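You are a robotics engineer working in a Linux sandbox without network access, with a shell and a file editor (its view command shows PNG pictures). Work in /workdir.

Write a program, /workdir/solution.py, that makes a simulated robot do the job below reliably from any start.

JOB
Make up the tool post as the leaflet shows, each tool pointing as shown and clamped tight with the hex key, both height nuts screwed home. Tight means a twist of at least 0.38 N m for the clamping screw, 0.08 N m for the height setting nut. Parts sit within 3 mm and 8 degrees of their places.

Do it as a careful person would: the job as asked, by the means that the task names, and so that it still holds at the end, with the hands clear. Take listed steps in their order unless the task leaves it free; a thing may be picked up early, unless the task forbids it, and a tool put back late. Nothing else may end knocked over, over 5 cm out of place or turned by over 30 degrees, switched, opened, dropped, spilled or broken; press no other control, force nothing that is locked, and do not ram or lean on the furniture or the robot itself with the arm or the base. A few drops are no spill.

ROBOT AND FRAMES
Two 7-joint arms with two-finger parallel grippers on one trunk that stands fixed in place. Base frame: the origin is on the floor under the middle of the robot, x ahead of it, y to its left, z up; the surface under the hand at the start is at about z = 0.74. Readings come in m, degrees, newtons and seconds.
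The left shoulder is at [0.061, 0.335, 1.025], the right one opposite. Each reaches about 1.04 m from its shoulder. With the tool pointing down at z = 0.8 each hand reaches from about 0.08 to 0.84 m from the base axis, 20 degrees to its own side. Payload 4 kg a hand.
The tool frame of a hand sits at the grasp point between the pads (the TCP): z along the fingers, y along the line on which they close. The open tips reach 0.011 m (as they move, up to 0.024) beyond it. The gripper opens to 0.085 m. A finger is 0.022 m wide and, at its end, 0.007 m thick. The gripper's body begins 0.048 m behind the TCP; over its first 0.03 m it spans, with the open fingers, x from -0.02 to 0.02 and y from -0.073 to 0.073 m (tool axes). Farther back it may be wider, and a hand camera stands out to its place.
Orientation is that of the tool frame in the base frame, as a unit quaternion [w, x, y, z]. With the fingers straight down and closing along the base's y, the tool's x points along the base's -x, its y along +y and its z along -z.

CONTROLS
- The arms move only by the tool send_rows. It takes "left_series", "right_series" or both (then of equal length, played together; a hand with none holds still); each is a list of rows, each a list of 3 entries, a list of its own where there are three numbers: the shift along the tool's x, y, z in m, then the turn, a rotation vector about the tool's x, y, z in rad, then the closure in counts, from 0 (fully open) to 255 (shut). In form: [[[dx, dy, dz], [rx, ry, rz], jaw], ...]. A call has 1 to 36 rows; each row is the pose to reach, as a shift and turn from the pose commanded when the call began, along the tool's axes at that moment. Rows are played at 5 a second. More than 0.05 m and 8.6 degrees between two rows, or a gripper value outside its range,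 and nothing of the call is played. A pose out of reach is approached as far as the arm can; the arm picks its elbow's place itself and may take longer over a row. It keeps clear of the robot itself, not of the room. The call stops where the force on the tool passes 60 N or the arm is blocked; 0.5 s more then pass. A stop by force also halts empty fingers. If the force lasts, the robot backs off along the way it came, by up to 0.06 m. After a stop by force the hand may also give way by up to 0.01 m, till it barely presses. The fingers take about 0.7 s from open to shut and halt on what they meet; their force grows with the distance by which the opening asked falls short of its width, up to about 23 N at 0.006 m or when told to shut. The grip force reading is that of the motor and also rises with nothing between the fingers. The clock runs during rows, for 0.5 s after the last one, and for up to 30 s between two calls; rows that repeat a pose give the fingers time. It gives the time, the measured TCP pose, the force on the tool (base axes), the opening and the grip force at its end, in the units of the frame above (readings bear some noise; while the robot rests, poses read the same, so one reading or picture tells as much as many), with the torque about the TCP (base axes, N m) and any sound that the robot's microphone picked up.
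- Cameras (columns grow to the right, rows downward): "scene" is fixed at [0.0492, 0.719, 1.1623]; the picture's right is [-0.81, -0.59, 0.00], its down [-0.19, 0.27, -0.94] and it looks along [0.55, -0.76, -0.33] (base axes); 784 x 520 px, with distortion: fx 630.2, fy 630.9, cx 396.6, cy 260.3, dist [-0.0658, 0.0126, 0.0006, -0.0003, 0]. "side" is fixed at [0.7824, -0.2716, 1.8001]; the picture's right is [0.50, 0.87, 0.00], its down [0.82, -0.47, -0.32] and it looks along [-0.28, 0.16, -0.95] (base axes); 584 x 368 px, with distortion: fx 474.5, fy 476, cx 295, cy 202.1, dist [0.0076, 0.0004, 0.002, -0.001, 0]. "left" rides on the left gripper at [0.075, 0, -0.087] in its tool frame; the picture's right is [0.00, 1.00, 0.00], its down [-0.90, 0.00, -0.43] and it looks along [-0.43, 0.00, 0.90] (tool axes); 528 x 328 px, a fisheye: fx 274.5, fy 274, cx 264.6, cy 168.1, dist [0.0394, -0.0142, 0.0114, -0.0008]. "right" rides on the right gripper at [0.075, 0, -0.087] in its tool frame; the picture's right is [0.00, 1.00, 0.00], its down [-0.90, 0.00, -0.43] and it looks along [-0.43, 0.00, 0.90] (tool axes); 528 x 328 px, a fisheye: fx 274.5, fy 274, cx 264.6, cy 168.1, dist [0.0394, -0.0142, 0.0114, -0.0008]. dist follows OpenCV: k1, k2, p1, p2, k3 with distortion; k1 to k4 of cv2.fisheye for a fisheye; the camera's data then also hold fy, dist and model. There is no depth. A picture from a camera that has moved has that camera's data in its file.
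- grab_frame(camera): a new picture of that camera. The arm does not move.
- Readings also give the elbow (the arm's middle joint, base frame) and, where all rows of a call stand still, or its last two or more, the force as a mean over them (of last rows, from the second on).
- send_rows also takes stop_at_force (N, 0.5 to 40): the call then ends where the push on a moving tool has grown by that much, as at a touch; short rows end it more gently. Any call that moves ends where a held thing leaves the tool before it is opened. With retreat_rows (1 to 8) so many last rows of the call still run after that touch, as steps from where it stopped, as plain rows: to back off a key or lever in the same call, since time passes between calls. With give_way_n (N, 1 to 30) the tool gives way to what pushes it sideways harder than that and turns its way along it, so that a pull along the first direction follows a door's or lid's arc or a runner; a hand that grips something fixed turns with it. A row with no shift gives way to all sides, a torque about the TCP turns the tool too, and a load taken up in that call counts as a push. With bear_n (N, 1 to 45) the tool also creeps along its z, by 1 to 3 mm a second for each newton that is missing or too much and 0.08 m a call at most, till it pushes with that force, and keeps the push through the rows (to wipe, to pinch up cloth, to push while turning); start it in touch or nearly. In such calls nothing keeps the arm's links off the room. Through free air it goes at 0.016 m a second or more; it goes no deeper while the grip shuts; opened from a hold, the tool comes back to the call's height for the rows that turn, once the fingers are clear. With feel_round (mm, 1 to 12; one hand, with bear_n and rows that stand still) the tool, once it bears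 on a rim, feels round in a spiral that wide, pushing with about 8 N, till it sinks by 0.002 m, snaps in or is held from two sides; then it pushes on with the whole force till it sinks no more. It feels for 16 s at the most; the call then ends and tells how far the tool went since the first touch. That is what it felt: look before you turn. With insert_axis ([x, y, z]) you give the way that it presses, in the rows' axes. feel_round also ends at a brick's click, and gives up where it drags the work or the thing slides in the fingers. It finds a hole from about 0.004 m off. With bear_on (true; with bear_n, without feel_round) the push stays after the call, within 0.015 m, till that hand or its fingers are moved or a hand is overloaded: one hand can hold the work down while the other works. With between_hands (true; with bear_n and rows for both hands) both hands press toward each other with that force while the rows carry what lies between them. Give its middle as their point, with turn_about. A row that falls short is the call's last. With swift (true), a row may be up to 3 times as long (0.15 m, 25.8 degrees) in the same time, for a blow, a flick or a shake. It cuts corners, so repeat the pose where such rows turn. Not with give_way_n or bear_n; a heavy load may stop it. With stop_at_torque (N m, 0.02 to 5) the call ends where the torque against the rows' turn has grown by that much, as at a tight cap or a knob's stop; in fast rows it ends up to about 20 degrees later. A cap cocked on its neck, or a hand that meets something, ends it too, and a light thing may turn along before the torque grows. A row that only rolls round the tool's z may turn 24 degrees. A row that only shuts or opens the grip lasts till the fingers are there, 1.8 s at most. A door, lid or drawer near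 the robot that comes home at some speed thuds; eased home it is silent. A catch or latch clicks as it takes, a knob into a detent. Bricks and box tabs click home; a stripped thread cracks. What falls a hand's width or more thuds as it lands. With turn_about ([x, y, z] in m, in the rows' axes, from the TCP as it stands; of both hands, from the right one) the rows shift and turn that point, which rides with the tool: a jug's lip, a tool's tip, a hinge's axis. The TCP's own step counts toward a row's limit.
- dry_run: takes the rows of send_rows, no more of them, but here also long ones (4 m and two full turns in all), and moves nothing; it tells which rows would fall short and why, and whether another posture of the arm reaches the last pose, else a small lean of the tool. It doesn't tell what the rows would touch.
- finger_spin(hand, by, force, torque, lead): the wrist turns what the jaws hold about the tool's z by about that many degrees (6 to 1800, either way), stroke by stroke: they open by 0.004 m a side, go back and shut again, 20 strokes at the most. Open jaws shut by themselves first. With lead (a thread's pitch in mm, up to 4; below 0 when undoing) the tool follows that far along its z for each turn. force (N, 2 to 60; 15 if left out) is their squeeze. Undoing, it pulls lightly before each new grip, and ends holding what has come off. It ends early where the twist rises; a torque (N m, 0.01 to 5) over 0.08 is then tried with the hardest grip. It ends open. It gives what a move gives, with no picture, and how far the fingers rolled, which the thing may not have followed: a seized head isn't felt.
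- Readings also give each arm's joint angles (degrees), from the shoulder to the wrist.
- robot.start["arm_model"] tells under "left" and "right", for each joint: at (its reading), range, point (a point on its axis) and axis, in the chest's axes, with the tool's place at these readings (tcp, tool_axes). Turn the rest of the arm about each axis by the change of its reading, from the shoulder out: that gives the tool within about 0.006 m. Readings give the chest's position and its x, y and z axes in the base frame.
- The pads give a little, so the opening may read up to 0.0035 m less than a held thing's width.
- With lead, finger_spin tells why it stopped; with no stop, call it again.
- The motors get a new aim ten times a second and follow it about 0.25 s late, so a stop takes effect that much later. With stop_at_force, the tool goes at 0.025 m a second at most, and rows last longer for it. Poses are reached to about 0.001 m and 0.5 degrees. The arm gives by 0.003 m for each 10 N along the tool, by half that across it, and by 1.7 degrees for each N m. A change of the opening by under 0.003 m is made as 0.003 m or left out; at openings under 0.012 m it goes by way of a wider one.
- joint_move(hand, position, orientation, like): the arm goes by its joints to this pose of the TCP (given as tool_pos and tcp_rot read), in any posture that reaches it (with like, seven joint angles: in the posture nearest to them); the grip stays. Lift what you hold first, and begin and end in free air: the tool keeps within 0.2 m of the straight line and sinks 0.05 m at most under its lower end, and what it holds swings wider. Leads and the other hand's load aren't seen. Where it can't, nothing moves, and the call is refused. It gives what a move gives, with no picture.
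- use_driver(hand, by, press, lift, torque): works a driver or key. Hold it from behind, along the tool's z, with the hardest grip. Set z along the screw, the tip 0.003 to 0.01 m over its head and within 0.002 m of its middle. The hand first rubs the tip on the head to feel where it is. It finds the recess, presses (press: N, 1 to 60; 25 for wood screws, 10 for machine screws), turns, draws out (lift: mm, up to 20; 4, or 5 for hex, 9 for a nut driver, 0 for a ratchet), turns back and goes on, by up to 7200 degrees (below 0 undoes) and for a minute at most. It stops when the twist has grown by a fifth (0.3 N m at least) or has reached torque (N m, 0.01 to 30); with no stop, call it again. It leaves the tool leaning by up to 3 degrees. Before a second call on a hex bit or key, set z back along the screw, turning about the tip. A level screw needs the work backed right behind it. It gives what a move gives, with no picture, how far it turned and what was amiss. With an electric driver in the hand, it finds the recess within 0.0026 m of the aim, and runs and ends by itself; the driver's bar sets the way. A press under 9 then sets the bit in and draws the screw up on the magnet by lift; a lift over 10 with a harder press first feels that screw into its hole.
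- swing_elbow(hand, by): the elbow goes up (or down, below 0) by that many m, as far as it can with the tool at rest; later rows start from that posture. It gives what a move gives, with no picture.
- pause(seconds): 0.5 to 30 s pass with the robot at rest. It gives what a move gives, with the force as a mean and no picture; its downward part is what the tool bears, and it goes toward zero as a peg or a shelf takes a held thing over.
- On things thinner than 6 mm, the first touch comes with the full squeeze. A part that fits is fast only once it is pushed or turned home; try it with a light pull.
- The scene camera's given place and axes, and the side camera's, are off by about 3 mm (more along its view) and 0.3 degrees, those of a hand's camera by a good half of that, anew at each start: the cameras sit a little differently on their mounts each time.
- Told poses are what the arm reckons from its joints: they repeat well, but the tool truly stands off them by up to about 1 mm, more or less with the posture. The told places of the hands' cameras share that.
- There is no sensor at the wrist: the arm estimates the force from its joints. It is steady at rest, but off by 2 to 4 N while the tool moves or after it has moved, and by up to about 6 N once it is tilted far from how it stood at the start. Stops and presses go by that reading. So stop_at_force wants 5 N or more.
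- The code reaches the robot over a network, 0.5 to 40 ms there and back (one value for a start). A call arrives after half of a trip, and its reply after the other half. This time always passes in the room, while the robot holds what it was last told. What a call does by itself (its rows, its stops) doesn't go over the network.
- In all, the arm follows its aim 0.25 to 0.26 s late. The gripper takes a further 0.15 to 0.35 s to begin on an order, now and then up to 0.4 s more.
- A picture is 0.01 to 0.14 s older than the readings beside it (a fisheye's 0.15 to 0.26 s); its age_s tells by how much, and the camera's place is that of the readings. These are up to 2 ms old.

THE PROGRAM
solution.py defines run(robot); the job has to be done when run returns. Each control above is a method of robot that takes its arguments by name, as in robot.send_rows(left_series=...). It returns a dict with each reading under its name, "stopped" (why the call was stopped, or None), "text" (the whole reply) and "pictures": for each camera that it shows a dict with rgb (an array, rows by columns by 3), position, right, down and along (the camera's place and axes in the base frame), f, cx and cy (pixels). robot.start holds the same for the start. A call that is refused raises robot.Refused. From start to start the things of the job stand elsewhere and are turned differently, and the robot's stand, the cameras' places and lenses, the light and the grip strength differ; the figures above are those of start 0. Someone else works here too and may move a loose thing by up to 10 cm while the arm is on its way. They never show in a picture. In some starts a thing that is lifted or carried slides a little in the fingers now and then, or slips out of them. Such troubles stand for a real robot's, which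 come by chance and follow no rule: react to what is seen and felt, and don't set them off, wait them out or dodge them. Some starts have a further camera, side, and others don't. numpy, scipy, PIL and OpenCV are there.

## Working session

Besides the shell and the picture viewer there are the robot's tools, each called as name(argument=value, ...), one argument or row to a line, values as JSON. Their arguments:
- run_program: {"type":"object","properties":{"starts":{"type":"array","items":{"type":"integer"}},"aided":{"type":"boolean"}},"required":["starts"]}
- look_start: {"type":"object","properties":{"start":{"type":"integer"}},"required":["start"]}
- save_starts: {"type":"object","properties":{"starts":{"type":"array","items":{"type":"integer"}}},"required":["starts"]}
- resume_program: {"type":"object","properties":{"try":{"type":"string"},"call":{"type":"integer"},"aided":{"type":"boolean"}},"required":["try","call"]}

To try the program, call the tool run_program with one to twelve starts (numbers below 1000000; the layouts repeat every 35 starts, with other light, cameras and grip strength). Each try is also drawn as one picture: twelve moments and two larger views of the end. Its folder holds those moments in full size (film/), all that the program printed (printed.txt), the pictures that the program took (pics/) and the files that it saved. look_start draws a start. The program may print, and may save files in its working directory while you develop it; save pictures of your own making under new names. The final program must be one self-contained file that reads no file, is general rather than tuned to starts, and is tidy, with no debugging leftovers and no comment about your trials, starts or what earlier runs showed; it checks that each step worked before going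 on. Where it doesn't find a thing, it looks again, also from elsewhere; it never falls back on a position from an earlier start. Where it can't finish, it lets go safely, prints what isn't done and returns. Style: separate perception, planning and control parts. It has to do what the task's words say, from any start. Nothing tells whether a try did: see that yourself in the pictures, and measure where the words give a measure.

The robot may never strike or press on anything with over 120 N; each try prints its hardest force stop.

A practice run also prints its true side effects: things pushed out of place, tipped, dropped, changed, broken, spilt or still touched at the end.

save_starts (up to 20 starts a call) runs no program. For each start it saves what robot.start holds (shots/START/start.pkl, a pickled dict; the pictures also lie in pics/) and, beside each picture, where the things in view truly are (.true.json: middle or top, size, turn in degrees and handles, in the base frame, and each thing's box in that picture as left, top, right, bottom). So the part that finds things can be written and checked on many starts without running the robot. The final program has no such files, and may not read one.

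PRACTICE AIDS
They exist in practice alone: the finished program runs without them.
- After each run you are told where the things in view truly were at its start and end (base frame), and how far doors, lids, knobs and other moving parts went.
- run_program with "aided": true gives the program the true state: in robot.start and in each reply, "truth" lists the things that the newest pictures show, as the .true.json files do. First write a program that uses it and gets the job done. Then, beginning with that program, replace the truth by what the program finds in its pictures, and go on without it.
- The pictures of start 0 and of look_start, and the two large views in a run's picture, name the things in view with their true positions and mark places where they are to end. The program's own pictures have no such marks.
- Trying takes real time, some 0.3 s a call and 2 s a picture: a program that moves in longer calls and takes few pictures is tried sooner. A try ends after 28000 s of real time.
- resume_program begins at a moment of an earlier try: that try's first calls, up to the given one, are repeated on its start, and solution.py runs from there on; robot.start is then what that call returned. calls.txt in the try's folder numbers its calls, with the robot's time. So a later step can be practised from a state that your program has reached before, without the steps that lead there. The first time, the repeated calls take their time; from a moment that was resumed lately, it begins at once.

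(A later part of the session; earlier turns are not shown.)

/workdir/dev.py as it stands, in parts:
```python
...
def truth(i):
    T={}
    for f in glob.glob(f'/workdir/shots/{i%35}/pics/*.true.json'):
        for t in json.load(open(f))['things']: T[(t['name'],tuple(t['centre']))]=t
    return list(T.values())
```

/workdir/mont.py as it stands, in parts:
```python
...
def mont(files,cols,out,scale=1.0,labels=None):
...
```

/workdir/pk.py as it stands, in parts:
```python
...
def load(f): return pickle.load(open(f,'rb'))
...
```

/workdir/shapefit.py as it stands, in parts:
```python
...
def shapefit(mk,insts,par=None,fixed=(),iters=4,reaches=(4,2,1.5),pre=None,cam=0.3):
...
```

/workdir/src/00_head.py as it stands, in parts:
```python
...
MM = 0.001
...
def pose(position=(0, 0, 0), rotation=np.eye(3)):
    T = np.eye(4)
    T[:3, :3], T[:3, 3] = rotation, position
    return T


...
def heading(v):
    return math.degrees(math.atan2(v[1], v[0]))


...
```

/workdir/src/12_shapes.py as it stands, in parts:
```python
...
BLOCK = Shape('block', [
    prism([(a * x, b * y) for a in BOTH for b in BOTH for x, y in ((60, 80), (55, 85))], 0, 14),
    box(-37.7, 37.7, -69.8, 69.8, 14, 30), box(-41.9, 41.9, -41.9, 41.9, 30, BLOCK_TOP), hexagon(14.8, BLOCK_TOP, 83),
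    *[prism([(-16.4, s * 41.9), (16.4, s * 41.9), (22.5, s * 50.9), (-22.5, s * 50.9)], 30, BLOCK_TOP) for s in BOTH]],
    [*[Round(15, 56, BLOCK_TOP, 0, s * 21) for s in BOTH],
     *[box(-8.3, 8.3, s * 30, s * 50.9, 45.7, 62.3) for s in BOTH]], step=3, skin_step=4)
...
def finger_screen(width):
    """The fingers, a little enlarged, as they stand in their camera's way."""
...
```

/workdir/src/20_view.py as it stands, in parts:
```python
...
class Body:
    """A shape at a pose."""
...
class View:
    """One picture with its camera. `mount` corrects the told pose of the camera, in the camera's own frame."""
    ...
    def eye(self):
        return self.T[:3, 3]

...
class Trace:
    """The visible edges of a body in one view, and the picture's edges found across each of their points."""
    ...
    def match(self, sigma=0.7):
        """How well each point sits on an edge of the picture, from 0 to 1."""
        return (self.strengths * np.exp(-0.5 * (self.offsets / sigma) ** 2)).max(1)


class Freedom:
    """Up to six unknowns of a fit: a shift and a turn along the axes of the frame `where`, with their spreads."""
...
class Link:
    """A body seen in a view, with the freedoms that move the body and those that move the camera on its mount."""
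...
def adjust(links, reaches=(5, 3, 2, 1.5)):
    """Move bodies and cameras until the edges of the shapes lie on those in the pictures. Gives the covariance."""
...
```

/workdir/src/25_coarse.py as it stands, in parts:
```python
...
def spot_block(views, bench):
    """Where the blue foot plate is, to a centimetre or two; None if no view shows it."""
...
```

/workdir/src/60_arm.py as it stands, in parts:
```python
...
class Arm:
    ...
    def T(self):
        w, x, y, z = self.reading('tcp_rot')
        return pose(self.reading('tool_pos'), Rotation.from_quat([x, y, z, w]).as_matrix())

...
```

```bash
cd /workdir && cat src/20_view.py src/25_coarse.py
```

```text
# ======================================================================================================
# Perception
# ======================================================================================================

class Body:
    """A shape at a pose."""

    def __init__(self, shape, T):
        self.shape, self.T = shape, T

    @property
    def middle(self):
        return apply(self.T, self.shape.middle)

    def depth(self, points):
        return self.shape.depth(apply(inverse(self.T), points))

    def hides(self, points, eye):
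        back = inverse(self.T)
        return self.shape.hides(apply(back, points), apply(back, eye))


class View:
    """One picture with its camera. `mount` corrects the told pose of the camera, in the camera's own frame."""

    def __init__(self, picture, mount=np.eye(4), screens=()):
        self.rgb = np.asarray(picture['rgb'])
        self.size = np.array(self.rgb.shape[1::-1])
        self.told = pose(picture['position'], frame(picture['along'], picture['down']))
        self.T = self.told @ mount
        self.focal = np.array([picture['f'], picture.get('fy', picture['f'])], float)
        self.centre = np.array([picture['cx'], picture['cy']], float)
        self.dist = np.array(picture.get('dist', np.zeros(5)), float)
        self.fisheye = picture.get('model') == 'fisheye'
        self.screens = list(screens)
        self.smooth = cv2.GaussianBlur(self.rgb.astype(np.float32), (0, 0), 0.6)

    @property
    def eye(self):
        return self.T[:3, 3]

    def project(self, points):
        c = (np.asarray(points, float) - self.eye) @ self.T[:3, :3]
        k = self.dist
        if self.fisheye:
            r = np.hypot(c[..., 0], c[..., 1]) + 1e-12
            t = np.minimum(np.arctan2(r, c[..., 2]), 1.5)
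            t2 = t * t
            xy = c[..., :2] * (t * (1 + t2 * (k[0] + t2 * (k[1] + t2 * (k[2] + t2 * k[3])))) / r)[..., None]
        else:
            depth = np.maximum(c[..., 2], 1e-3)
            x, y = np.clip(c[..., 0] / depth, -1.3, 1.3), np.clip(c[..., 1] / depth, -1.3, 1.3)
            r2 = x * x + y * y
            g = 1 + r2 * (k[0] + r2 * (k[1] + r2 * k[4]))
            xy = np.stack([x * g + 2 * k[2] * x * y + k[3] * (r2 + 2 * x * x),
                           y * g + k[2] * (r2 + 2 * y * y) + 2 * k[3] * x * y], -1)
        return xy * self.focal + self.centre

    def linearise(self, points):
        """Pixels of the points, and their change with a move of the points (... x 2 x 3)."""
        pixels = self.project(points)
        moved = self.project(np.asarray(points)[..., None, :] + 1e-5 * np.eye(3))
        return pixels, np.swapaxes(moved - pixels[..., None, :], -1, -2) / 1e-5

    def contains(self, pixels, margin=4):
        return ((pixels > margin) & (pixels < self.size - 1 - margin)).all(-1)

    def sample(self, image, pixels):
        p = np.asarray(pixels, np.float32)
        return cv2.remap(image, p[..., 0], p[..., 1], cv2.INTER_LINEAR, borderMode=cv2.BORDER_REPLICATE)

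    def hidden(self, points, others=()):
        """Which points the hand or other things hide."""
        hidden = np.zeros(len(points), bool)
        if len(points):
            rays = unit(points - self.eye)
            for body in [*self.screens, *others]:
                to_body = body.middle - self.eye
                near = ~hidden & (np.linalg.norm(np.cross(rays, to_body), axis=1) < body.shape.radius)
                if near.any():
                    hidden[near] = body.hides(points[near], self.eye)
        return hidden


class Trace:
    """The visible edges of a body in one view, and the picture's edges found across each of their points."""

    def __init__(self, body, view, reach, others=()):
        points, tangents = body.shape.edges(apply(inverse(body.T), view.eye))
        points, tangents = apply(body.T, points), tangents @ body.T[:3, :3].T
        pixels, slopes = view.linearise(points)
        along = np.einsum('nij,nj->ni', slopes, tangents)
        length = np.linalg.norm(along, axis=1) * body.shape.step
        keep = view.contains(pixels) & (length > 0.2 * body.shape.step * np.linalg.norm(slopes[:, 0], axis=1))
        keep[keep] = ~view.hidden(points[keep], others)
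        self.points, self.pixels, self.length = points[keep], pixels[keep], length[keep]
        along = unit(along[keep])
        self.normals = np.c_[-along[:, 1], along[:, 0]]
        self.slopes = np.einsum('ni,nij->nj', self.normals, slopes[keep])
        self.offsets, self.strengths = np.zeros((2, len(self.points), 3))
        if len(self.points):
            self._search(view, along, reach)

    def _search(self, view, along, reach):
        steps = np.arange(-math.ceil(reach) - 1.5, math.ceil(reach) + 2, 0.5)
        line = self.pixels[:, None] + steps[:, None] * self.normals[:, None]
        before, at, after = (view.sample(view.smooth, line + k * along[:, None]) for k in (-1.2, 0, 1.2))
        profile = (before + at + after) / 3
        across = np.linalg.norm(profile[:, 2:] - profile[:, :-2], axis=2)
        lengthwise = np.linalg.norm(after - before, axis=2)[:, 1:-1] / 2.4
        contrast = (across - lengthwise) / np.sqrt(profile[:, 1:-1].mean(2) + 20)
        a, b, c = across[:, :-2], across[:, 1:-1], across[:, 2:]
        peaks = np.where((b >= a) & (b > c), contrast[:, 1:-1].clip(0), 0)
        places = steps[2:-2] + 0.25 * (a - c) / np.minimum(a - 2 * b + c, -1e-6)
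        best = np.argsort(-peaks, axis=1)[:, :3]
        strength = np.take_along_axis(peaks, best, 1)
        self.offsets = np.take_along_axis(places, best, 1).clip(-50, 50)
        self.strengths = strength ** 2 / (strength ** 2 + 0.45 ** 2)

    def pull(self, moved, sigma):
        """For points that have moved so far across their edges: where the picture wants each, and how firmly."""
        share = self.strengths * np.exp(-0.5 * ((self.offsets - moved[:, None]) / sigma) ** 2)
        total = share.sum(1)
        return (share * self.offsets).sum(1) / (total + 1e-9), total / (total + 0.25) * np.minimum(self.length, 3) / 3

    def match(self, sigma=0.7):
        """How well each point sits on an edge of the picture, from 0 to 1."""
        return (self.strengths * np.exp(-0.5 * (self.offsets / sigma) ** 2)).max(1)


class Freedom:
    """Up to six unknowns of a fit: a shift and a turn along the axes of the frame `where`, with their spreads."""

    def __init__(self, where, shift_mm, turn_degrees):
        self.where = where
        self.spread = np.r_[np.broadcast_to(shift_mm, 3) * MM, np.radians(np.broadcast_to(turn_degrees, 3))] + 1e-7
        self.value = np.zeros(6)

    @property
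    def local(self):
        return pose(self.value[:3], spin(self.value[3:]))

    def motion(self, where=None):
        where = self.where if where is None else where
        return where @ self.local @ inverse(where)

    def slopes(self, trace, where):
        arm = trace.points - apply(where, self.value[:3])
        return np.c_[trace.slopes @ where[:3, :3], np.cross(arm, trace.slopes) @ where[:3, :3]]


class Link:
    """A body seen in a view, with the freedoms that move the body and those that move the camera on its mount."""

    def __init__(self, body, view, body_moves=(), camera_moves=(), others=()):
        self.body, self.view, self.others = body, view, others
        self.body_moves, self.camera_moves = body_moves, camera_moves
        self.body_start, self.view_start = body.T, view.T

    def update(self):
        self.body.T, self.view.T = self.body_start, self.view_start
        for freedom in self.body_moves:
            self.body.T = freedom.motion() @ self.body.T
        for freedom in self.camera_moves:
            self.view.T = freedom.motion(self.frame_of(freedom)) @ self.view.T

    def frame_of(self, freedom):
        return self.view_start if freedom.where is None else freedom.where


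EDGE_NOISE = 0.6    # pixels


def adjust(links, reaches=(5, 3, 2, 1.5)):
    """Move bodies and cameras until the edges of the shapes lie on those in the pictures. Gives the covariance."""
    freedoms = list({id(f): f for link in links for f in [*link.body_moves, *link.camera_moves]}.values())
    column = {id(f): slice(6 * i, 6 * i + 6) for i, f in enumerate(freedoms)}
    spread = np.concatenate([f.spread for f in freedoms])
    for reach in reaches:
        traces, rows = [], []
        for link in links:
            trace = Trace(link.body, link.view, reach, link.others)
            J = np.zeros((len(trace.points), len(spread)))
            for f in link.body_moves:
                J[:, column[id(f)]] += f.slopes(trace, f.where)
            for f in link.camera_moves:
                J[:, column[id(f)]] -= f.slopes(trace, link.frame_of(f))
            traces.append(trace)
            rows.append(J * spread)
        start = np.concatenate([f.value for f in freedoms]) / spread
        step = np.zeros(len(spread))
        for sigma in np.geomspace(reach * 0.6, max(reach * 0.3, 0.6), 5):
            H, g = np.eye(len(spread)), -start
            for trace, J in zip(traces, rows):
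                target, weight = trace.pull(J @ step, sigma)
                weighted = J.T * weight / max(sigma, EDGE_NOISE) ** 2
                H, g = H + weighted @ J, g + weighted @ target
            step = np.linalg.solve(H, g)
        for f in freedoms:
            f.value = f.value + (step * spread)[column[id(f)]]
        for link in links:
            link.update()
    return np.linalg.inv(H) * np.outer(spread, spread)


def grid_points(x_range, y_range, cell, height):
    xs, ys = np.arange(*x_range, cell), np.arange(*y_range, cell)
    return np.stack(np.broadcast_arrays(xs[:, None], ys[None, :], height), -1)


def spot_block(views, bench):
    """Where the blue foot plate is, to a centimetre or two; None if no view shows it."""
    cell = 0.005
    points = grid_points((0.3, 0.95), (-0.5, 0.5), cell, bench + 0.014)
    votes = np.zeros(points.shape[:2], np.float32)
    for view in views:
        pixels = view.project(points)
        seen = view.contains(pixels)
        colour = view.sample(view.smooth, pixels)
        blueness = np.log((colour[..., 2] + 10) / (colour[..., 0] + 10))
        if seen.any():
            votes += seen * (blueness - np.median(blueness[seen]) > 0.4)
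    share = cv2.blur(votes.clip(0, 2), (round(0.17 / cell), round(0.12 / cell)))
    if share.max() < 0.15:
        return None
    return points[share > 0.9 * share.max()].mean(0) - 0.014 * Z
```

```bash
cd /workdir && cat src/40_reach.py src/60_arm.py exp.py dev.py mont.py
```

```text
# ======================================================================================================
# Planning
# ======================================================================================================

DOWN = np.diag([-1.0, 1.0, -1.0])
CAMERA = pose([0.075, 0, -0.087], frame([-0.43, 0, 0.903], [-0.903, 0, -0.43]))


class Reach:
    """What an arm can reach with its elbow up."""

    def __init__(self, model, chest):
        points, tool_z = np.array(model['point']), np.array(model['tool_axes'][2])
        self.shoulder = chest + points[1]
        self.upper, self.fore = np.linalg.norm(points[3] - points[1]), np.linalg.norm(points[5] - points[3])
        self.hand = np.linalg.norm(np.array(model['tcp']) - points[5])
        self.roll_sign = np.sign(np.dot(model['axis'][6], tool_z))

    def posture(self, poses):
        """Distance from shoulder to wrist, bend of the wrist and roll of the last joint, for poses of the tool."""
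        T = np.asarray(poses)
        z = T[..., :3, 2]
        span = T[..., :3, 3] - self.hand * z - self.shoulder
        length = np.linalg.norm(span, axis=-1, keepdims=True)
        along = span / length
        a = (self.upper ** 2 - self.fore ** 2 + length ** 2) / (2 * length)
        elbow = a * along + np.sqrt((self.upper ** 2 - a ** 2).clip(0)) * unit(Z - along * along[..., 2:])
        forearm = unit(span - elbow)
        hinge = np.cross(z, forearm)
        bend = np.degrees(np.arccos((forearm * z).sum(-1).clip(-1, 1)))
        roll = np.degrees(np.arctan2((hinge * T[..., :3, 0]).sum(-1), (hinge * T[..., :3, 1]).sum(-1)))
        return length[..., 0], bend, roll

    def strain(self, poses, roll=None):
        """0 for an easy pose, growing towards the arm's limits, infinite beyond them."""
        length, bend, own_roll = self.posture(poses)
        roll = own_roll if roll is None else roll
        slack = self.upper + self.fore - length
        nearness = np.array([(0.06 - slack) / 0.052, (0.45 - length) / 0.13, (bend - 95) / 17, (45 - bend) / 27,
                             (abs(roll) - 105) / 47]).clip(0)
        return np.where(nearness.max(0) > 1, np.inf, (nearness ** 2).sum(0))

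    def line(self, start, goal, roll, step=0.045, turn=8.0):
        """Poses on a straight way, rolling the way round that the last joint (now at `roll`) allows."""
        leans = [swing(-Z, T[:3, 2]) for T in (start, goal)]
        yaws = [heading(-(spin(-lean) @ T[:3, 0])) for lean, T in zip(leans, (start, goal))]
        short = wrap(yaws[1] - yaws[0])
        best = None
        for by in (short, short - math.copysign(360, short)):
            sweep = abs(by) + math.degrees(np.linalg.norm(leans[1] - leans[0]))
            n = max(1, math.ceil(np.linalg.norm(goal[:3, 3] - start[:3, 3]) / step), math.ceil(sweep / turn))
            poses = [pose(start[:3, 3] + t * (goal - start)[:3, 3],
                          spin(leans[0] + t * (leans[1] - leans[0])) @ rot(Z, yaws[0] + t * by) @ DOWN)
                     for t in np.arange(n + 1) / n]
            rolls = np.unwrap(np.r_[roll, self.posture(poses)[2]], period=360)[1:]
            if best is None or abs(rolls[-1]) < abs(best[1][-1]):
                best = poses[1:], rolls[1:]
            if abs(rolls[-1]) < 180:
                break
        return best


def camera_pose(target, azimuth, dip, distance):
    """Tool pose whose camera looks at the target, facing that azimuth and dipped so far below the level."""
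    along = rot(Z, azimuth) @ rot(Y, dip)
    return pose(np.asarray(target) - distance * along[:, 0], frame(along[:, 0], along[:, 2])) @ inverse(CAMERA)


# ======================================================================================================
# Control
# ======================================================================================================

SHUT = 255


class Trouble(Exception):
    """A step did not go as planned; it may be tried again after a new look."""


def jaw_for(width):
    return int(np.clip(round((0.0853 - width) / 0.000335), 0, SHUT))


class Arm:
    """One arm with its gripper and camera. Every move starts from the measured pose."""

    def __init__(self, robot, side, readings):
        self.robot, self.side, self.readings = robot, side, readings
        self.sign = 1 if side == 'left' else -1
        self.reach = Reach(robot.start['arm_model'][side], np.array(robot.start['chest position']))
        self.mount = np.eye(4)
        self.jaw = jaw_for(self.width)
        self.held = None       # the part in the fingers
        self.grip = None       # its pose in the tool frame

    def reading(self, name):
        return self.readings[f'{self.side}_{name}']

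    @property
    def T(self):
        w, x, y, z = self.reading('tcp_rot')
        return pose(self.reading('tool_pos'), Rotation.from_quat([x, y, z, w]).as_matrix())

    @property
    def width(self):
        return self.reading('width')

    @property
    def force(self):
        return np.array(self.reading('force'))

    @property
    def roll(self):
        return self.reach.roll_sign * self.reading('joint angles')[6]

    def call(self, control, **arguments):
        try:
            reply = getattr(self.robot, control)(**arguments)
        except self.robot.Refused as refusal:
            raise Trouble(f'{control} was refused: {refusal}') from None
        self.readings.update(reply)
        if self.held is not None:
            self.held.T = self.T @ self.grip
        return reply

    def rows(self, poses):
        back = inverse(self.T)
        return [[(back @ T)[:3, 3].tolist(), rotvec((back @ T)[:3, :3]).tolist(), self.jaw] for T in poses]

    def play(self, poses, **options):
        """Run through the poses; gives the last reply, which tells whether the arm was stopped."""
        for first in range(0, len(poses), 36):
            part = poses[first:first + 36]
            if first:
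                gap = part[0] @ inverse(poses[first - 1])
                if np.linalg.norm(self.T[:3, 3] - poses[first - 1][:3, 3]) > 0.004:
                    break
            reply = self.call('send_rows', **{f'{self.side}_series': self.rows(part)}, **options)
            if reply['stopped']:
                break
        return reply

    def glide(self, goal, step=0.045, turn=7.5, rest=0, **options):
        poses = self.reach.line(self.T, goal, self.roll, step, turn)[0]
        return self.play(poses + [goal] * rest, **options)

    def set_jaw(self, jaw):
        self.jaw = jaw
        return self.call('send_rows', **{f'{self.side}_series': [[[0, 0, 0], [0, 0, 0], jaw]]})

    def view(self, picture):
        view = View(picture, self.mount, [Body(finger_screen(round(self.width / MM)), self.T)])
        view.arm, view.tool, view.width = self, self.T, self.width
        return view

    def look(self):
        return self.view(self.robot.grab_frame(camera=self.side)['pictures'][self.side])


def run(robot):
    readings = dict(robot.start)
    arms = [Arm(robot, s, readings) for s in ('left', 'right')]
    pics = robot.start['pictures']
    pickle.dump(robot.start, open('start.pkl', 'wb'))
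    b = spot_block([View(p) for p in pics.values()], 0.74) + 0.012 * X
    def go(a, T):
        if min(a.T[2, 3], T[2, 3]) < 0.90 and np.linalg.norm(a.T[:3,3]-T[:3,3])>0.02:
            if a.T[2,3] < 0.90: a.glide(shifted(a.T, (0.905 - a.T[2, 3]) * Z-0.02*X))
            if T[2,3] < 0.90: a.glide(shifted(T, (0.905 - T[2, 3]) * Z-0.02*X))
        a.glide(T, rest=2)
    def park(a): go(a, pose([0.33, a.sign * 0.45, 1.03], rot(Z, a.sign * 130) @ DOWN))
    for a in arms: park(a)
    for a in arms:
        ys = [b[1] + a.sign * (0.065 + 0.13 * k) for k in range(4)]
        spots = [(b[0] - 0.13 + 0.03 * (-1) ** k, y) for k, y in enumerate(ys[::-1])] + [(b[0] + 0.05 - 0.03 * (-1) ** k, y) for k, y in enumerate(ys)]
        for x, y in spots:
            c = [camera_pose([x, y, 0.74], 180, dip, 0.28) for dip in (90, 100, 110)]
            s = a.reach.strain(c) + [0, .3, .6]
            go(a, c[np.argmin(s)]); a.look('survey')
        for az in (70, 140, 220, 290):
            c = [camera_pose(b + 0.06 * Z, az + d, dip, 0.2) for dip in (65, 75, 85, 95, 105) for d in (0, -20, 20)]
            c = sorted(c, key=lambda T: a.reach.strain(T))
            if np.isfinite(a.reach.strain(c[0])): go(a, c[0]); a.look('block')
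        if a.sign == -1:
            c = [camera_pose(b + [0.115, -0.07, 0] + 0.06 * LEAFLET_UP, az, dip, 0.18) for dip in (40, 50, 60) for az in range(-60, 61, 10)]
            c = sorted(c, key=lambda T: a.reach.strain(T))
            if np.isfinite(a.reach.strain(c[0])): go(a, c[0]); a.look('leaflet')
        park(a)
import pickle,sys,glob,json,time,inspect
from mont import mont
for f in sorted(glob.glob('/workdir/src/[0-9]*.py')): exec(compile(open(f).read(),f,'exec'))
np.set_printoptions(precision=4,suppress=True,linewidth=160)
def q2R(q): return Rotation.from_quat([q[1], q[2], q[3], q[0]]).as_matrix()
def V(f,mount=np.eye(4)): return View(pickle.load(open(f,'rb'))['pic'],mount)
def rect(v,o,ex,ey,xr,yr,ppm=6,gamma=0.6,grid=10):
    xs=np.arange(xr[0]*ppm,xr[1]*ppm)/ppm; ys=np.arange(yr[1]*ppm,yr[0]*ppm,-1)/ppm
    P=np.array(o)+xs[None,:,None]*1e-3*np.array(ex)+ys[:,None,None]*1e-3*np.array(ey)
    uv=v.project(P).astype(np.float32)
    im=cv2.remap(v.rgb[:,:,::-1].copy(),uv[...,0],uv[...,1],cv2.INTER_CUBIC)
    im=(255*(im/255.)**gamma).astype(np.uint8); g=im.copy()
    for x in range(-300,300,grid):
        if xr[0]<=x<xr[1]:
            c=int((x-xr[0])*ppm); g[:,c]=(0,0,255) if x==0 else (0,255,0); cv2.putText(im,str(x),(c+1,im.shape[0]-3),0,0.35,(0,0,255),1)
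        if yr[0]<x<=yr[1]:
            c=int((yr[1]-x)*ppm); g[c]=(0,0,255) if x==0 else (0,255,0); cv2.putText(im,str(x),(1,c-2),0,0.35,(0,0,255),1)
    return cv2.addWeighted(im,0.75,g,0.25,0)
def overlay(v,bodies,size=400,focus=None,gamma=0.7,pad=1.25,half=None):
    focus=bodies[0] if focus is None else focus
    uv=v.project(apply(focus.T,focus.shape.corners)); c=(uv.min(0)+uv.max(0))/2; h=half or max((uv.max(0)-uv.min(0)).max()/2*pad,20)
    s=size/2/h; M=np.array([[s,0,size/2-s*c[0]],[0,s,size/2-s*c[1]]])
    im=cv2.warpAffine(v.rgb[:,:,::-1].copy(),M,(size,size),flags=cv2.INTER_CUBIC); im=(255*(im/255.)**gamma).astype(np.uint8)
    for b in bodies:
        t=Trace(b,v,2,[o for o in bodies if o is not b]); m=t.match()
        for p,k in zip(t.pixels,m): cv2.circle(im,tuple(np.round((s*(p-c)+size/2)*16).astype(int).tolist()),16,(0,int(255*k),int(255*(1-k))),-1,cv2.LINE_AA,4)
    return im
def truth(i):
    T={}
    for f in glob.glob(f'/workdir/shots/{i%35}/pics/*.true.json'):
        for t in json.load(open(f))['things']: T[(t['name'],tuple(t['centre']))]=t
    return list(T.values())
import sys,cv2,numpy as np
def mont(files,cols,out,scale=1.0,labels=None):
    ims=[cv2.imread(f) if isinstance(f,str) else f for f in files]
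    ims=[cv2.resize(i,None,fx=scale,fy=scale,interpolation=cv2.INTER_AREA if scale<1 else cv2.INTER_CUBIC) for i in ims]
    h=max(i.shape[0] for i in ims);w=max(i.shape[1] for i in ims)
    rows=(len(ims)+cols-1)//cols
    M=np.zeros((rows*h,cols*w,3),np.uint8)
    for k,i in enumerate(ims):
        r,c=divmod(k,cols);M[r*h:r*h+i.shape[0],c*w:c*w+i.shape[1]]=i
        if labels: cv2.putText(M,str(labels[k]),(c*w+3,r*h+14),0,0.5,(0,255,255),1)
    cv2.imwrite(out,M)
if __name__=='__main__':
    mont(sys.argv[4:],int(sys.argv[2]),sys.argv[1],float(sys.argv[3]),[f.split('/')[-1] for f in sys.argv[4:]])
```

```bash
cd /workdir && cat shapefit.py shapes_dev.py t2.py; ls runs runs/008_start1 runs/003* runs/006*; ls start0/pics; cat start0/pics/000_scene.true.json 2>/dev/null | head -30; python3 -c "
from dev import *
for t in truth(0): print(t)
"
```

```text
exec(open('dev.py').read()); exec(open('shapes_dev.py').read())
from scipy.spatial import cKDTree
def defaults(mk): return {k:v.default for k,v in inspect.signature(mk).parameters.items()}
def shapefit(mk,insts,par=None,fixed=(),iters=4,reaches=(4,2,1.5),pre=None,cam=0.3):
    "insts: list of (T,[views],shift,turn). joint fit of shape params, poses and per-view camera slack"
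    par={**defaults(mk),**(par or {})}; names=[k for k in par if k not in fixed]
    Ts=[i[0] for i in insts]
    for it in range(iters):
        sh=mk(**par); pert=[mk(**{**par,k:par[k]+0.02}) for k in names]
        H=np.eye(len(names))/4; g=np.zeros(len(names)); bodies=[]
        for n,(T,views,sf,tn) in enumerate(insts):
            b=Body(sh,Ts[n]); F=Freedom(pose(b.middle),sf,tn); bodies.append(b)
            for v in views: v.T=v.T0
            C=[Freedom(None,cam,cam/10) for v in views]
            adjust([Link(b,v,[F],[c]) for v,c in zip(views,C)],reaches if it else (8,6,4,3,2)); Ts[n]=b.T
            K=len(names); N=K+6+6*len(views); Hn=np.zeros((N,N)); gn=np.zeros(N)
            sp=np.concatenate([F.spread]+[c.spread for c in C]); Hn[K:,K:]=np.diag(1/sp**2); gn[K+6:]=-np.concatenate([c.value for c in C])/sp[6:]**2
            for j,v in enumerate(views):
                r=5 if it<1 else 3 if it<3 else 1.5
                t=Trace(b,v,r); 
                if not len(t.points): continue
                loc=apply(inverse(b.T),t.points); eye=apply(inverse(b.T),v.eye); J=np.zeros((len(loc),N))
                for k,s2 in enumerate(pert):
                    P=np.vstack([s2.edge_points]+[s.outline(eye,s2.step) for s in s2.solids if isinstance(s,Round)])
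                    d,i=cKDTree(P).query(loc); D=(P[i]-loc)*(d<0.05e-3)[:,None]/0.02
                    J[:,k]=(t.slopes*(D@b.T[:3,:3].T)).sum(1)
                J[:,K:K+6]=F.slopes(t,F.where); J[:,K+6+6*j:K+12+6*j]=-C[j].slopes(t,v.T0)
                tg,w=t.pull(np.zeros(len(loc)),r*0.5); Hn+=(J.T*w/.36)@J; gn+=(J.T*w/.36)@tg
            A=np.linalg.solve(Hn[K:,K:],Hn[K:,:K]); H+=Hn[:K,:K]-Hn[:K,K:]@A; g+=gn[:K]-A.T@gn[K:]
        d=np.linalg.solve(H,g); sd=np.sqrt(np.diag(np.linalg.inv(H)))
        for k,x in zip(names,d): par[k]+=x
    print(mk.__name__,' '.join(f'{k}={par[k]:.2f}'+(f'(±{s:.1f})' if s>0.1 else '') for k,s in zip(names,sd)))
    for b in bodies: print('   ',b.T[:3,3],round(heading(b.T[:3,0]),2),b.T[:3,2])
    return par,bodies
def mk_block(bx=41,by=42,top=75,low=29,root=17.5,lip=22.5,face=50,hy=21,hd=15,af=15,bt=83,pw=17.2,pz=52,sx=38,sy=66,bz=14,px=60,py=85):
    return Shape('block',[box(-bx,bx,-by,by,low,top),box(-sx,sx,-sy,sy,bz,low),prism([(a*(px-c),b*(py-d)) for a in(1,-1) for b in (1,-1) for c,d in((0,5),(5,0))],0,bz),hexagon(af,top,bt)]+
      [prism([(-root,s*by),(root,s*by),(lip,s*face),(-lip,s*face)],low,top) for s in(1,-1)],
      [Round(hd,top-20,top,0,s*hy) for s in(1,-1)]+[box(-pw/2,pw/2,s*30,s*face,pz-pw/2,pz+pw/2) for s in(1,-1)],step=2.5)
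def mk_holder(hx=17.5,hy=42,h=37,gx=-8.5,mouth=18.5,wide=24,s0=9,s1=24,sx=0.5,stx=-4.5,std=8,sth=56,ox=8.5,oy=26,od=9):
    return Shape('holder',[box(gx,sx,-hy,hy,0,h),box(sx,hx,-hy,hy,0,s0),box(sx,hx,-hy,hy,s1,h),Round(std,h,sth,stx)]+
      [prism([(-hx,s*mouth),(gx,s*wide),(gx,s*hy),(-hx,s*hy)],0,h) for s in(1,-1)],[Round(od,h-6,h,ox,s*oy) for s in(1,-1)],step=2)
def mk_tool(w=6,h=12,a=-54,b=44,c=54,cb=51,iw=5,ih=13):
    return Shape('tool',[box(a,b,-w,w,0,h),Solid([(b,-w,0),(b,w,0),(b,-w,h),(b,w,h),(c,0,h),(cb,0,0)]),prism([(b,-iw),(b,iw),(c,0)],h,ih)],step=2)
def mk_screw(sd=8,sl=20,hd=13,l=28,rd=6.5): return Shape('screw',[Round(sd,0,sl),Round(hd,sl,l)],[Round(rd,l-4,l)])
def mk_nut(fd=28,fh=3,nd=14,k0=19,kd=21,h=31,hd=8.5): return Shape('nut',[Round(fd,0,fh),Round(nd,fh,k0),Round(kd,k0,h)],[Round(hd,0,h)])
def mk_spindle(sd=14,sl=28,cd=22,c1=32,af=15,h=44): return Shape('spindle',[Round(sd,0,sl),Round(cd,sl,c1),hexagon(af,c1,h)])
def mk_plunger(l=10,w=8,h=16): return Shape('plunger',[box(-l,l,-w,w,0,h)])
def mk_board(bx=115,by=85,t=9,sx=-25,y0=-50,y1=5,y2=55,d0=22,d1=15,h0=39,h1=31,i0=15,i1=9,c0=35,c1=85,cy=20,cw=3,cl=10.5,ch=16,ci=6.5,cf=13,m=1):
    S=[box(-bx,bx,-by,by,0,t),Round(d0,t,h0,sx,m*y0),Round(d1,t,h1,sx,m*y1),Round(d1,t,h1,sx,m*y2)]
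    for c in(c0,c1): S+=[box(c-cw,c+cw,m*cy-cl,m*cy+cl,t,cf),box(c-cw,c+cw,m*cy-cl,m*cy-ci,cf,ch),box(c-cw,c+cw,m*cy+ci,m*cy+cl,cf,ch)]
    return Shape('board',S,[Round(i0,h0-9,h0,sx,m*y0),Round(i1,h1-9,h1,sx,m*y1),Round(i1,h1-9,h1,sx,m*y2)],step=3,skin_step=6)
def mk_rest(a=65,b=35,t=9,r0=-42,r1=42,rw=4,rl=30,h=16,ry=0): return Shape('rest',[box(-a,a,-b,b,0,t),box(r0-rw,r0+rw,ry-rl,ry+rl,t,h),box(r1-rw,r1+rw,ry-rl,ry+rl,t,h)],step=3)
exec(open('shapefit.py').read())
ML=pickle.load(open('mountL0.pkl','rb'))
def vs(names,M=ML):
    out=[]
    for n in names.split():
        f=[f for f in (f'runs/006_start0/{n}.pkl',f'runs/005_start0/{n}.pkl',f'runs/004_start0/{n}.pkl') if glob.glob(f)][0]
        v=V(f,M); v.T0=v.T; out.append(v)
    return out
ims=[]
v=vs('hold_a hold_b holder_top holder_a holder_b holder_c')
par,(b,)=shapefit(mk_holder,[(pose([0.521,0.354,0.74],rot(Z,85)),v,[2,2,.3],[0,0,2])],iters=6,fixed=('hx','hy'))
ims+=[overlay(x,[b]) for x in v[:3]]
v=vs('tool_a tool_b tool_c')
par,(b,)=shapefit(mk_tool,[(pose([0.676,0.309,0.749],rot(Z,65)),v,[2,2,.3],[0,0,2])],iters=6,fixed=('a',))
ims+=[overlay(x,[b]) for x in v[:2]]
v=vs('board_a board_b screw_a tool_a tool_b tool_c')
par,(b,)=shapefit(mk_board,[(pose([0.605,0.225,0.74]),v,[2,2,.3],[0,0,2])],dict(c0=35,c1=90,cy=25),iters=6,fixed=('m',))
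ims+=[rect(v[0],[0.605,0.225,0.755],X,Y,(0,100),(-20,80),4)]
v2=vs('screw_a tool_a tool_b tool_c board_a board_b')
best=None
for yaw in range(0,360,20):
    R=rot(Z,yaw)@rot(Y,81); s=Body(mk_screw(),pose(np.array([0.612,0.281,0.754])-R@Z*0.014,R))
    adjust([Link(s,x,[F]) for F in [Freedom(pose(s.middle),2,10)] for x in v2])
    m=np.mean(np.concatenate([Trace(s,x,2).match() for x in v2]))
    if best is None or m>best[0]: best=(m,s)
par,(b,b2)=shapefit(mk_screw,[(best[1].T,v2,2,5),(pose([0.58,0.23,0.751]),vs('board_a board_b screw_a'),2,0)],iters=5)
ims+=[overlay(x,[b]) for x in v2[:1]]
v=vs('nut_obl sp_top sp_obl nut_a sp_a',np.eye(4))
par,(b,)=shapefit(mk_nut,[(pose([0.485,-0.386,0.74]),v,[2,2,.3],0),],iters=6,cam=1)
ims+=[overlay(x,[b]) for x in (v[0],v[3])]
par,(b,)=shapefit(mk_spindle,[(pose([0.452,-0.312,0.74],rot(Z,132)),v,[2,2,.3],[0,0,30]),],iters=6,cam=1)
ims+=[overlay(x,[b]) for x in (v[2],v[4])]
v=vs('key_top key_obl')
par,(b,)=shapefit(mk_rest,[(pose([0.482,-0.057,0.74],rot(Z,-95)),v,[2,2,.3],[0,0,2])],iters=6)
R=rot(Z,-95)
ims+=[rect(v[0],b.T[:3,3]+Z*0.020,b.T[:3,0],b.T[:3,1],(-55,55),(-35,35),3.6,grid=10)]
mont(ims,4,'v/a.png')
runs:
003_start0
004_start0
005_start0
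006_start0
007_start21
007_start7
008_start1
008_start13
008_start18
008_start19
008_start2
008_start32
008_start34

runs/003_start0:
calls.txt
film
film.png
l0.pkl
l1.pkl
l2.pkl
l3.pkl
pics
printed.txt
solution.py

runs/006_start0:
blk_140_60.pkl
blk_200_60.pkl
blk_20_25.pkl
blk_20_70.pkl
blk_270_25.pkl
blk_270_45.pkl
blk_270_65.pkl
blk_90_65.pkl
board_a.pkl
board_b.pkl
calls.txt
film
film.png
grip_x.pkl
grip_y.pkl
hold_a.pkl
hold_b.pkl
nut_a.pkl
own0.pkl
own128.pkl
own210.pkl
own255.pkl
pics
printed.txt
screw_a.pkl
solution.py
sp_a.pkl
tool_a.pkl
tool_b.pkl
tool_c.pkl

runs/008_start1:
calls.txt
film
film.png
pics
printed.txt
s000.pkl
s001.pkl
s002.pkl
s003.pkl
s004.pkl
s005.pkl
s006.pkl
s007.pkl
s008.pkl
s009.pkl
s010.pkl
s011.pkl
s012.pkl
s013.pkl
s014.pkl
s015.pkl
s016.pkl
s017.pkl
s018.pkl
s019.pkl
s020.pkl
s021.pkl
s022.pkl
s023.pkl
s024.pkl
solution.py
start.pkl
000_left.json
000_left.png
000_right.json
000_right.png
000_scene.json
000_scene.png
000_side.json
000_side.png
{'name': 'locking plunger', 'centre': [0.632, -0.467, 0.748], 'size': [0.02, 0.016, 0.016], 'yaw': -72.0, 'tilt': 0, 'foot_top_z': [0.74, 0.756], 'box': [12, 187, 22, 198]}
{'name': 'cam spindle', 'centre': [0.452, -0.312, 0.762], 'size': [0.022, 0.022, 0.044], 'yaw': 132.0, 'tilt': 0, 'foot_top_z': [0.74, 0.784], 'box': [22, 113, 42, 127]}
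{'name': 'spare tool holder', 'centre': [0.464, -0.202, 0.773], 'size': [0.035, 0.084, 0.056], 'yaw': 150.0, 'tilt': 9, 'foot_top_z': [0.74, 0.806], 'box': [48, 99, 99, 144]}
{'name': 'spare turning tool', 'centre': [0.689, -0.305, 0.755], 'size': [0.012, 0.108, 0.013], 'yaw': 101.0, 'tilt': 0, 'foot_top_z': [0.749, 0.762], 'box': [55, 196, 80, 238]}
{'name': 'locking plunger', 'centre': [0.728, 0.095, 0.748], 'size': [0.02, 0.016, 0.016], 'yaw': -130.0, 'tilt': 0, 'foot_top_z': [0.74, 0.756], 'box': [231, 232, 244, 245]}
{'name': 'cam spindle', 'centre': [0.58, 0.175, 0.773], 'size': [0.022, 0.022, 0.044], 'yaw': -90.0, 'tilt': 0, 'foot_top_z': [0.751, 0.795], 'box': [272, 177, 286, 191]}
{'name': 'spare tool holder', 'centre': [0.521, 0.354, 0.768], 'size': [0.035, 0.084, 0.056], 'yaw': 85.0, 'tilt': 0, 'foot_top_z': [0.74, 0.796], 'box': [363, 119, 401, 174]}
{'name': 'spare turning tool', 'centre': [0.676, 0.309, 0.755], 'size': [0.012, 0.108, 0.013], 'yaw': 155.0, 'tilt': 0, 'foot_top_z': [0.749, 0.762], 'box': [320, 205, 359, 229]}
{'name': 'clamping screw', 'centre': [0.582, -0.258, 0.765], 'size': [0.013, 0.013, 0.028], 'yaw': -89.0, 'tilt': 0, 'foot_top_z': [0.751, 0.779], 'box': [60, 176, 67, 184]}
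{'name': 'clamping screw', 'centre': [0.595, -0.309, 0.754], 'size': [0.013, 0.013, 0.028], 'yaw': 133.0, 'tilt': 80, 'foot_top_z': [0.744, 0.764], 'box': [47, 179, 59, 184]}
{'name': 'height setting nut', 'centre': [0.485, -0.386, 0.755], 'size': [0.028, 0.028, 0.031], 'yaw': 1.0, 'tilt': 0, 'foot_top_z': [0.74, 0.771], 'box': [8, 126, 26, 143]}
{'name': 'clamping screw', 'centre': [0.58, 0.23, 0.765], 'size': [0.013, 0.013, 0.028], 'yaw': -90.0, 'tilt': 0, 'foot_top_z': [0.751, 0.779], 'box': [307, 177, 316, 186]}
{'name': 'clamping screw', 'centre': [0.612, 0.281, 0.754], 'size': [0.013, 0.013, 0.028], 'yaw': -158.0, 'tilt': 81, 'foot_top_z': [0.744, 0.764], 'box': [328, 184, 341, 199]}
{'name': 'height setting nut', 'centre': [0.645, 0.1, 0.755], 'size': [0.028, 0.028, 0.031], 'yaw': 53.0, 'tilt': 0, 'foot_top_z': [0.74, 0.771], 'box': [231, 196, 246, 217]}
{'name': 'large hex key', 'centre': [0.482, -0.057, 0.759], 'size': [0.095, 0.036, 0.006], 'yaw': -95.0, 'tilt': 0, 'foot_top_z': [0.756, 0.762], 'handles': [[0.468, -0.047, 0.759]], 'box': [117, 113, 169, 135]}
{'name': 'second holder board', 'centre': [0.605, 0.225, 0.759], 'size': [0.17, 0.23, 0.039], 'yaw': -90.0, 'tilt': 0, 'foot_top_z': [0.74, 0.779], 'box': [258, 124, 357, 236]}
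```

View /workdir/start0/pics/000_scene.png

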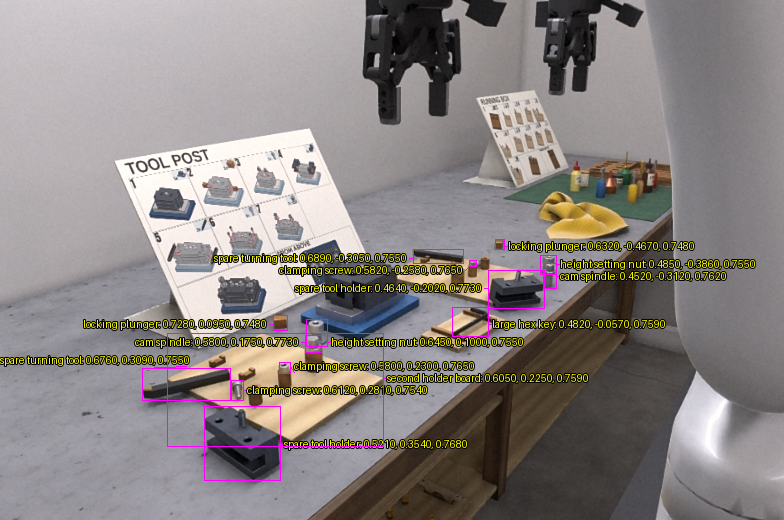

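```bash
cd /workdir && ls runs/004_start0 runs/005_start0 | tr '\n' ' '; python3 -c "
from dev import *
import glob
for f in sorted(glob.glob('runs/00[345]_start0/l*.pkl')): print(f)
ims=[]
for f in sorted(glob.glob('runs/003_start0/l*.pkl')):
    d=pickle.load(open(f,'rb')); p=d['pic'] if 'pic' in d else d
    ims.append(np.asarray(p['rgb'])[:,:,::-1].copy())
mont(ims,2,'v/a.png',1.6)
"
```

```text
runs/004_start0: blk_front.pkl blk_obl.pkl blk_side.pkl blk_top.pkl board_obl.pkl board_top.pkl calls.txt film film.png holder2.pkl holder_a.pkl holder_b.pkl holder_c.pkl holder_top.pkl key_obl.pkl key_top.pkl nut_obl.pkl pics pl_obl.pkl plung_top.pkl printed.txt screw.pkl solution.py sp_obl.pkl sp_top.pkl tool_top.pkl  runs/005_start0: blk_front.pkl blk_obl.pkl blk_side.pkl blk_top.pkl board_obl.pkl board_top.pkl calls.txt film film.png holder_a.pkl holder_b.pkl holder_c.pkl holder_top.pkl key_obl.pkl key_top.pkl pics plung_top.pkl printed.txt solution.py tool_top.pkl runs/003_start0/l0.pkl
runs/003_start0/l1.pkl
runs/003_start0/l2.pkl
runs/003_start0/l3.pkl
```

View /workdir/v/a.png

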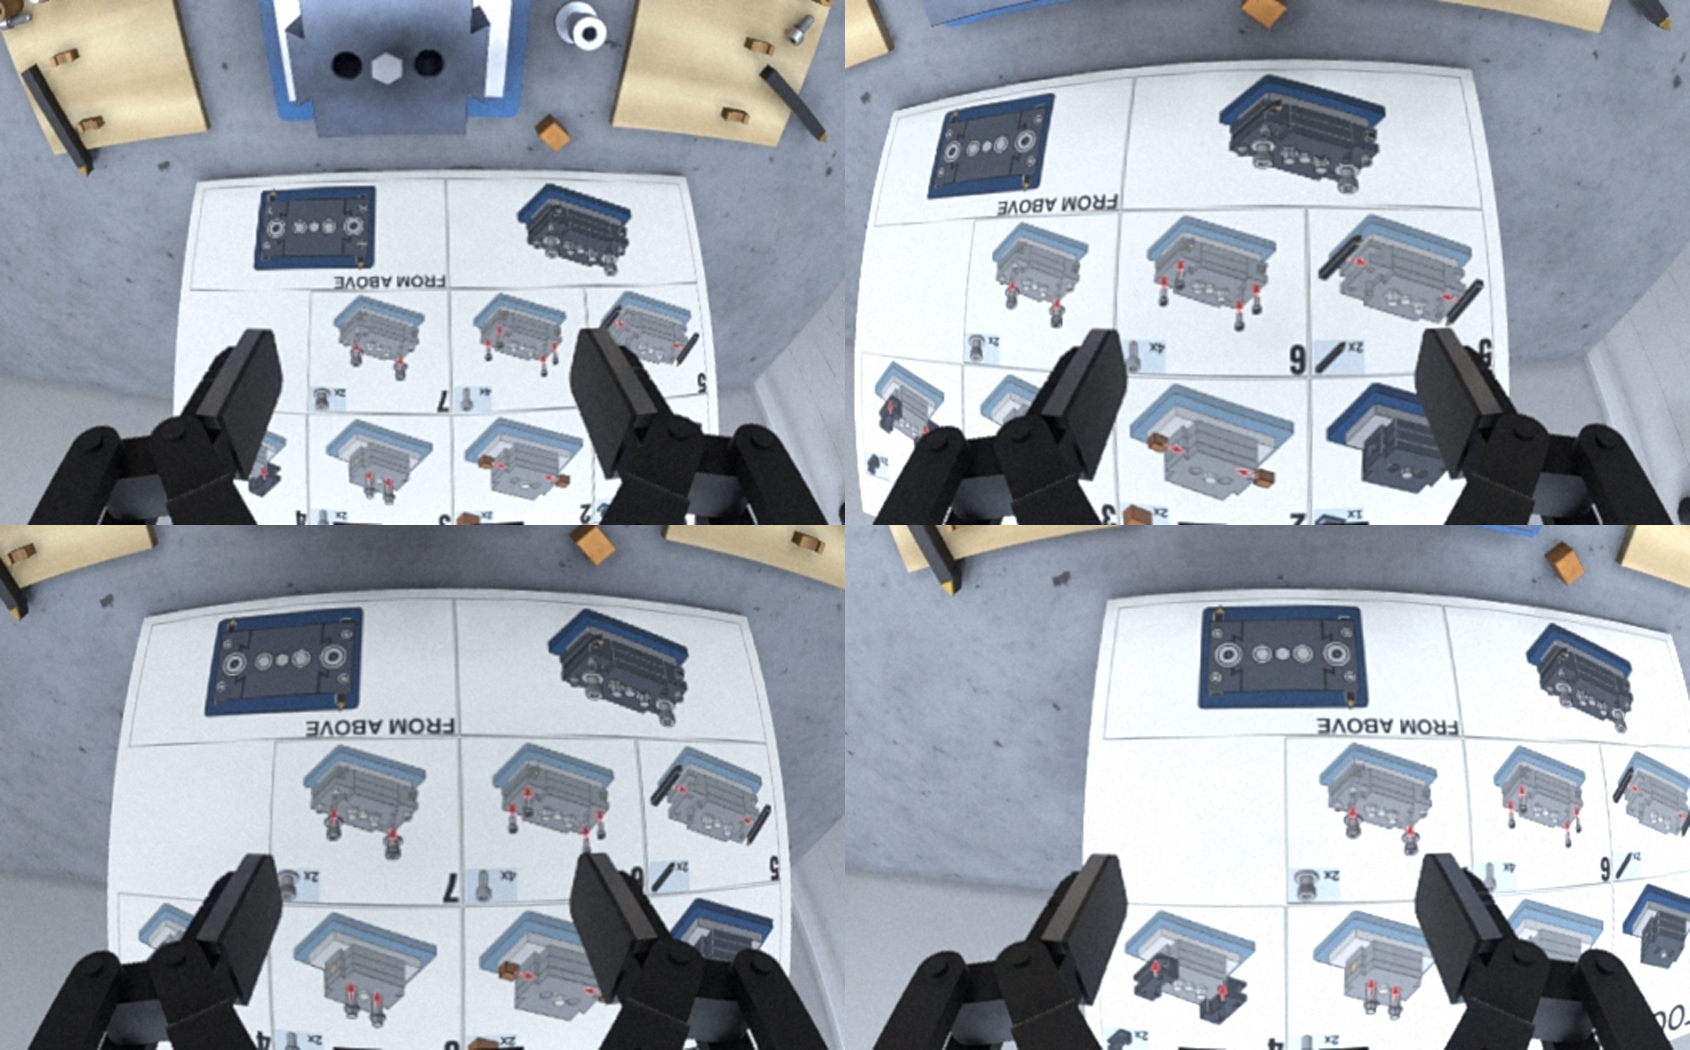

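```bash
cd /workdir && cat > data.py <<'EOF'
exec(open('/workdir/shapefit.py').read())
SETS={21:'007_start21',7:'007_start7',1:'008_start1',2:'008_start2',13:'008_start13',18:'008_start18',19:'008_start19',32:'008_start32',34:'008_start34'}
def load(i):
    out=[]
    for f in sorted(glob.glob(f'/workdir/runs/{SETS[i]}/s0*.pkl')):
        d=pickle.load(open(f,'rb')); v=View(d['pic'],np.eye(4),[Body(finger_screen(round(d['width']/MM)),d['T'])])
        v.side,v.name,v.tool,v.width=d['side'],d['name'],d['T'],d['width']; out.append(v)
    return out
def start(i): return pickle.load(open(f'/workdir/runs/{SETS[i]}/start.pkl','rb'))
EOF
cat > t6.py <<'EOF'
exec(open('data.py').read())
res={}
for i in SETS:
    vs=load(i); b0=spot_block([View(p) for p in start(i)['pictures'].values()],0.74)+0.012*X
    tb=[t for t in truth(i) if 'post' in t['name'] or 'block' in t['name']]
    c=tb[0]['centre'] if tb else b0
    for side in('left','right'):
        t0=time.time()
        use=[v for v in vs if v.side==side and (v.name=='block' or (v.name=='survey' and np.linalg.norm((v.eye-c)[:2])<0.16))]
        b=Body(BLOCK,pose([c[0],c[1],0.74])); F=Freedom(b.T,[5,5,1],[.1,.1,3]); M=Freedom(None,2,0.4)
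        S=[Freedom(None,.3,.03) for v in use]
        C=adjust([Link(b,v,[F],[M,s]) for v,s in zip(use,S)],(10,7,5,3,2,1.5))
        m=np.mean(np.concatenate([Trace(b,v,2).match() for v in use]))
        sd=np.sqrt(np.diag(C))
        print(i,side,len(use),(b.T[:3,3]-[c[0],c[1],.74])*1e3,round(heading(b.T[:3,0]),2),'M',np.round(M.value[:3]*1e3,2),np.round(np.degrees(M.value[3:]),2),'sd',np.round(sd[6:9]*1e3,2),round(m,2),round(time.time()-t0,1))
        res[i,side]=(M.local,b.T)
pickle.dump(res,open('mounts.pkl','wb'))
EOF
python3 t6.py
```

```text
21 left 4 [-4.5861 -4.7499  0.1923] -0.34 M [ 1.43 -0.1  -1.14] [-0.05 -0.1   0.21] sd [0.3  0.3  0.81] 0.76 0.2
21 right 3 [-4.8757 -4.8643 -0.2853] -0.09 M [ 0.15 -1.31 -4.96] [-0.16  0.07  0.26] sd [0.4  0.41 0.84] 0.71 0.2
7 left 5 [3.5251 7.2992 4.5593] 1.28 M [-4.45 -0.15 -5.13] [ 0.    0.59 -0.96] sd [0.3  0.29 0.69] 0.42 0.2
7 right 5 [-3.9266  5.6118  1.6566] 0.31 M [-2.55  0.54 -5.18] [ 0.12  0.79 -0.11] sd [0.38 0.37 0.66] 0.26 0.2
1 left 5 [-4.8649  0.833   3.4417] 0.62 M [ 1.82 -0.19 -1.92] [-0.28 -0.27 -0.61] sd [0.31 0.31 0.73] 0.33 0.2
1 right 5 [-5.5778 -0.5442 -0.6165] -0.57 M [-1.13  1.99 -1.46] [-0.21 -0.23  0.79] sd [0.33 0.32 0.73] 0.31 0.2
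2 left 5 [ 6.886  -2.0575 -2.0673] -0.54 M [-2.91  3.55 -0.18] [0.85 0.66 0.8 ] sd [0.34 0.36 0.73] 0.31 0.2
2 right 5 [ 4.684   5.7335 -4.0042] 0.46 M [2.2  3.29 2.97] [ 0.24 -0.16 -0.69] sd [0.29 0.3  0.72] 0.45 0.3
13 left 5 [ 1.2773 -7.2055 -0.0597] -0.19 M [ 0.16  0.66 -0.37] [0.11 0.28 0.27] sd [0.28 0.29 0.72] 0.71 0.2
13 right 5 [ 1.4202 -8.0608 -1.1458] 0.37 M [ 1.35  0.66 -0.83] [ 0.19  0.12 -0.37] sd [0.25 0.25 0.68] 0.75 0.2
18 left 5 [ 6.4861 -0.9015  2.4248] 0.38 M [ 0.98  0.06 -6.06] [-0.02  0.22 -0.35] sd [0.27 0.28 0.68] 0.32 0.2
18 right 4 [ 5.4861  0.6486 -0.2812] -0.37 M [-0.55  0.48 -3.98] [0.08 0.2  0.41] sd [0.35 0.37 0.78] 0.28 0.2
19 left 4 [ 8.4492 -0.9863 -0.2282] 0.09 M [-1.73  0.23 -0.3 ] [-0.17  0.07 -0.28] sd [0.3  0.29 0.82] 0.72 0.2
19 right 4 [5.3478 2.0969 0.9411] -1.0 M [-5.95 -2.51  1.13] [-0.21  0.49  0.86] sd [0.31 0.33 0.79] 0.49 0.2
32 left 5 [-9.1437  2.527  -0.9153] -0.22 M [-0.15 -0.85  1.78] [-0.03 -0.02  0.12] sd [0.25 0.25 0.69] 0.72 0.2
32 right 5 [-9.8575  3.7357 -0.515 ] -0.03 M [-2.19  0.43  2.78] [ 0.07  0.13 -0.11] sd [0.3  0.32 0.62] 0.68 0.2
34 left 4 [ 0.2308 -5.7502 -0.8538] -1.21 M [-2.88 -6.77  0.37] [0.03 0.23 1.16] sd [0.32 0.35 0.78] 0.49 0.2
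34 right 4 [-2.1428 -4.9226  2.9715] 1.83 M [ 7.13  1.95 -0.14] [ 0.32 -0.12 -1.97] sd [0.36 0.38 0.77] 0.27 0.2
```

```bash
cd /workdir && python3 -c "
exec(open('data.py').read())
vs=[v for v in load(19) if v.name=='survey']
ws=[v for v in load(13) if v.name=='survey']
us=[v for v in load(7) if v.name=='survey']
mont([v.rgb[:,:,::-1].copy() for v in (vs[1],vs[6],vs[11],ws[2],ws[10],ws[13],us[1],us[3],us[14])],3,'v/a.png',1.1)
"
```

```text
(no output)
```

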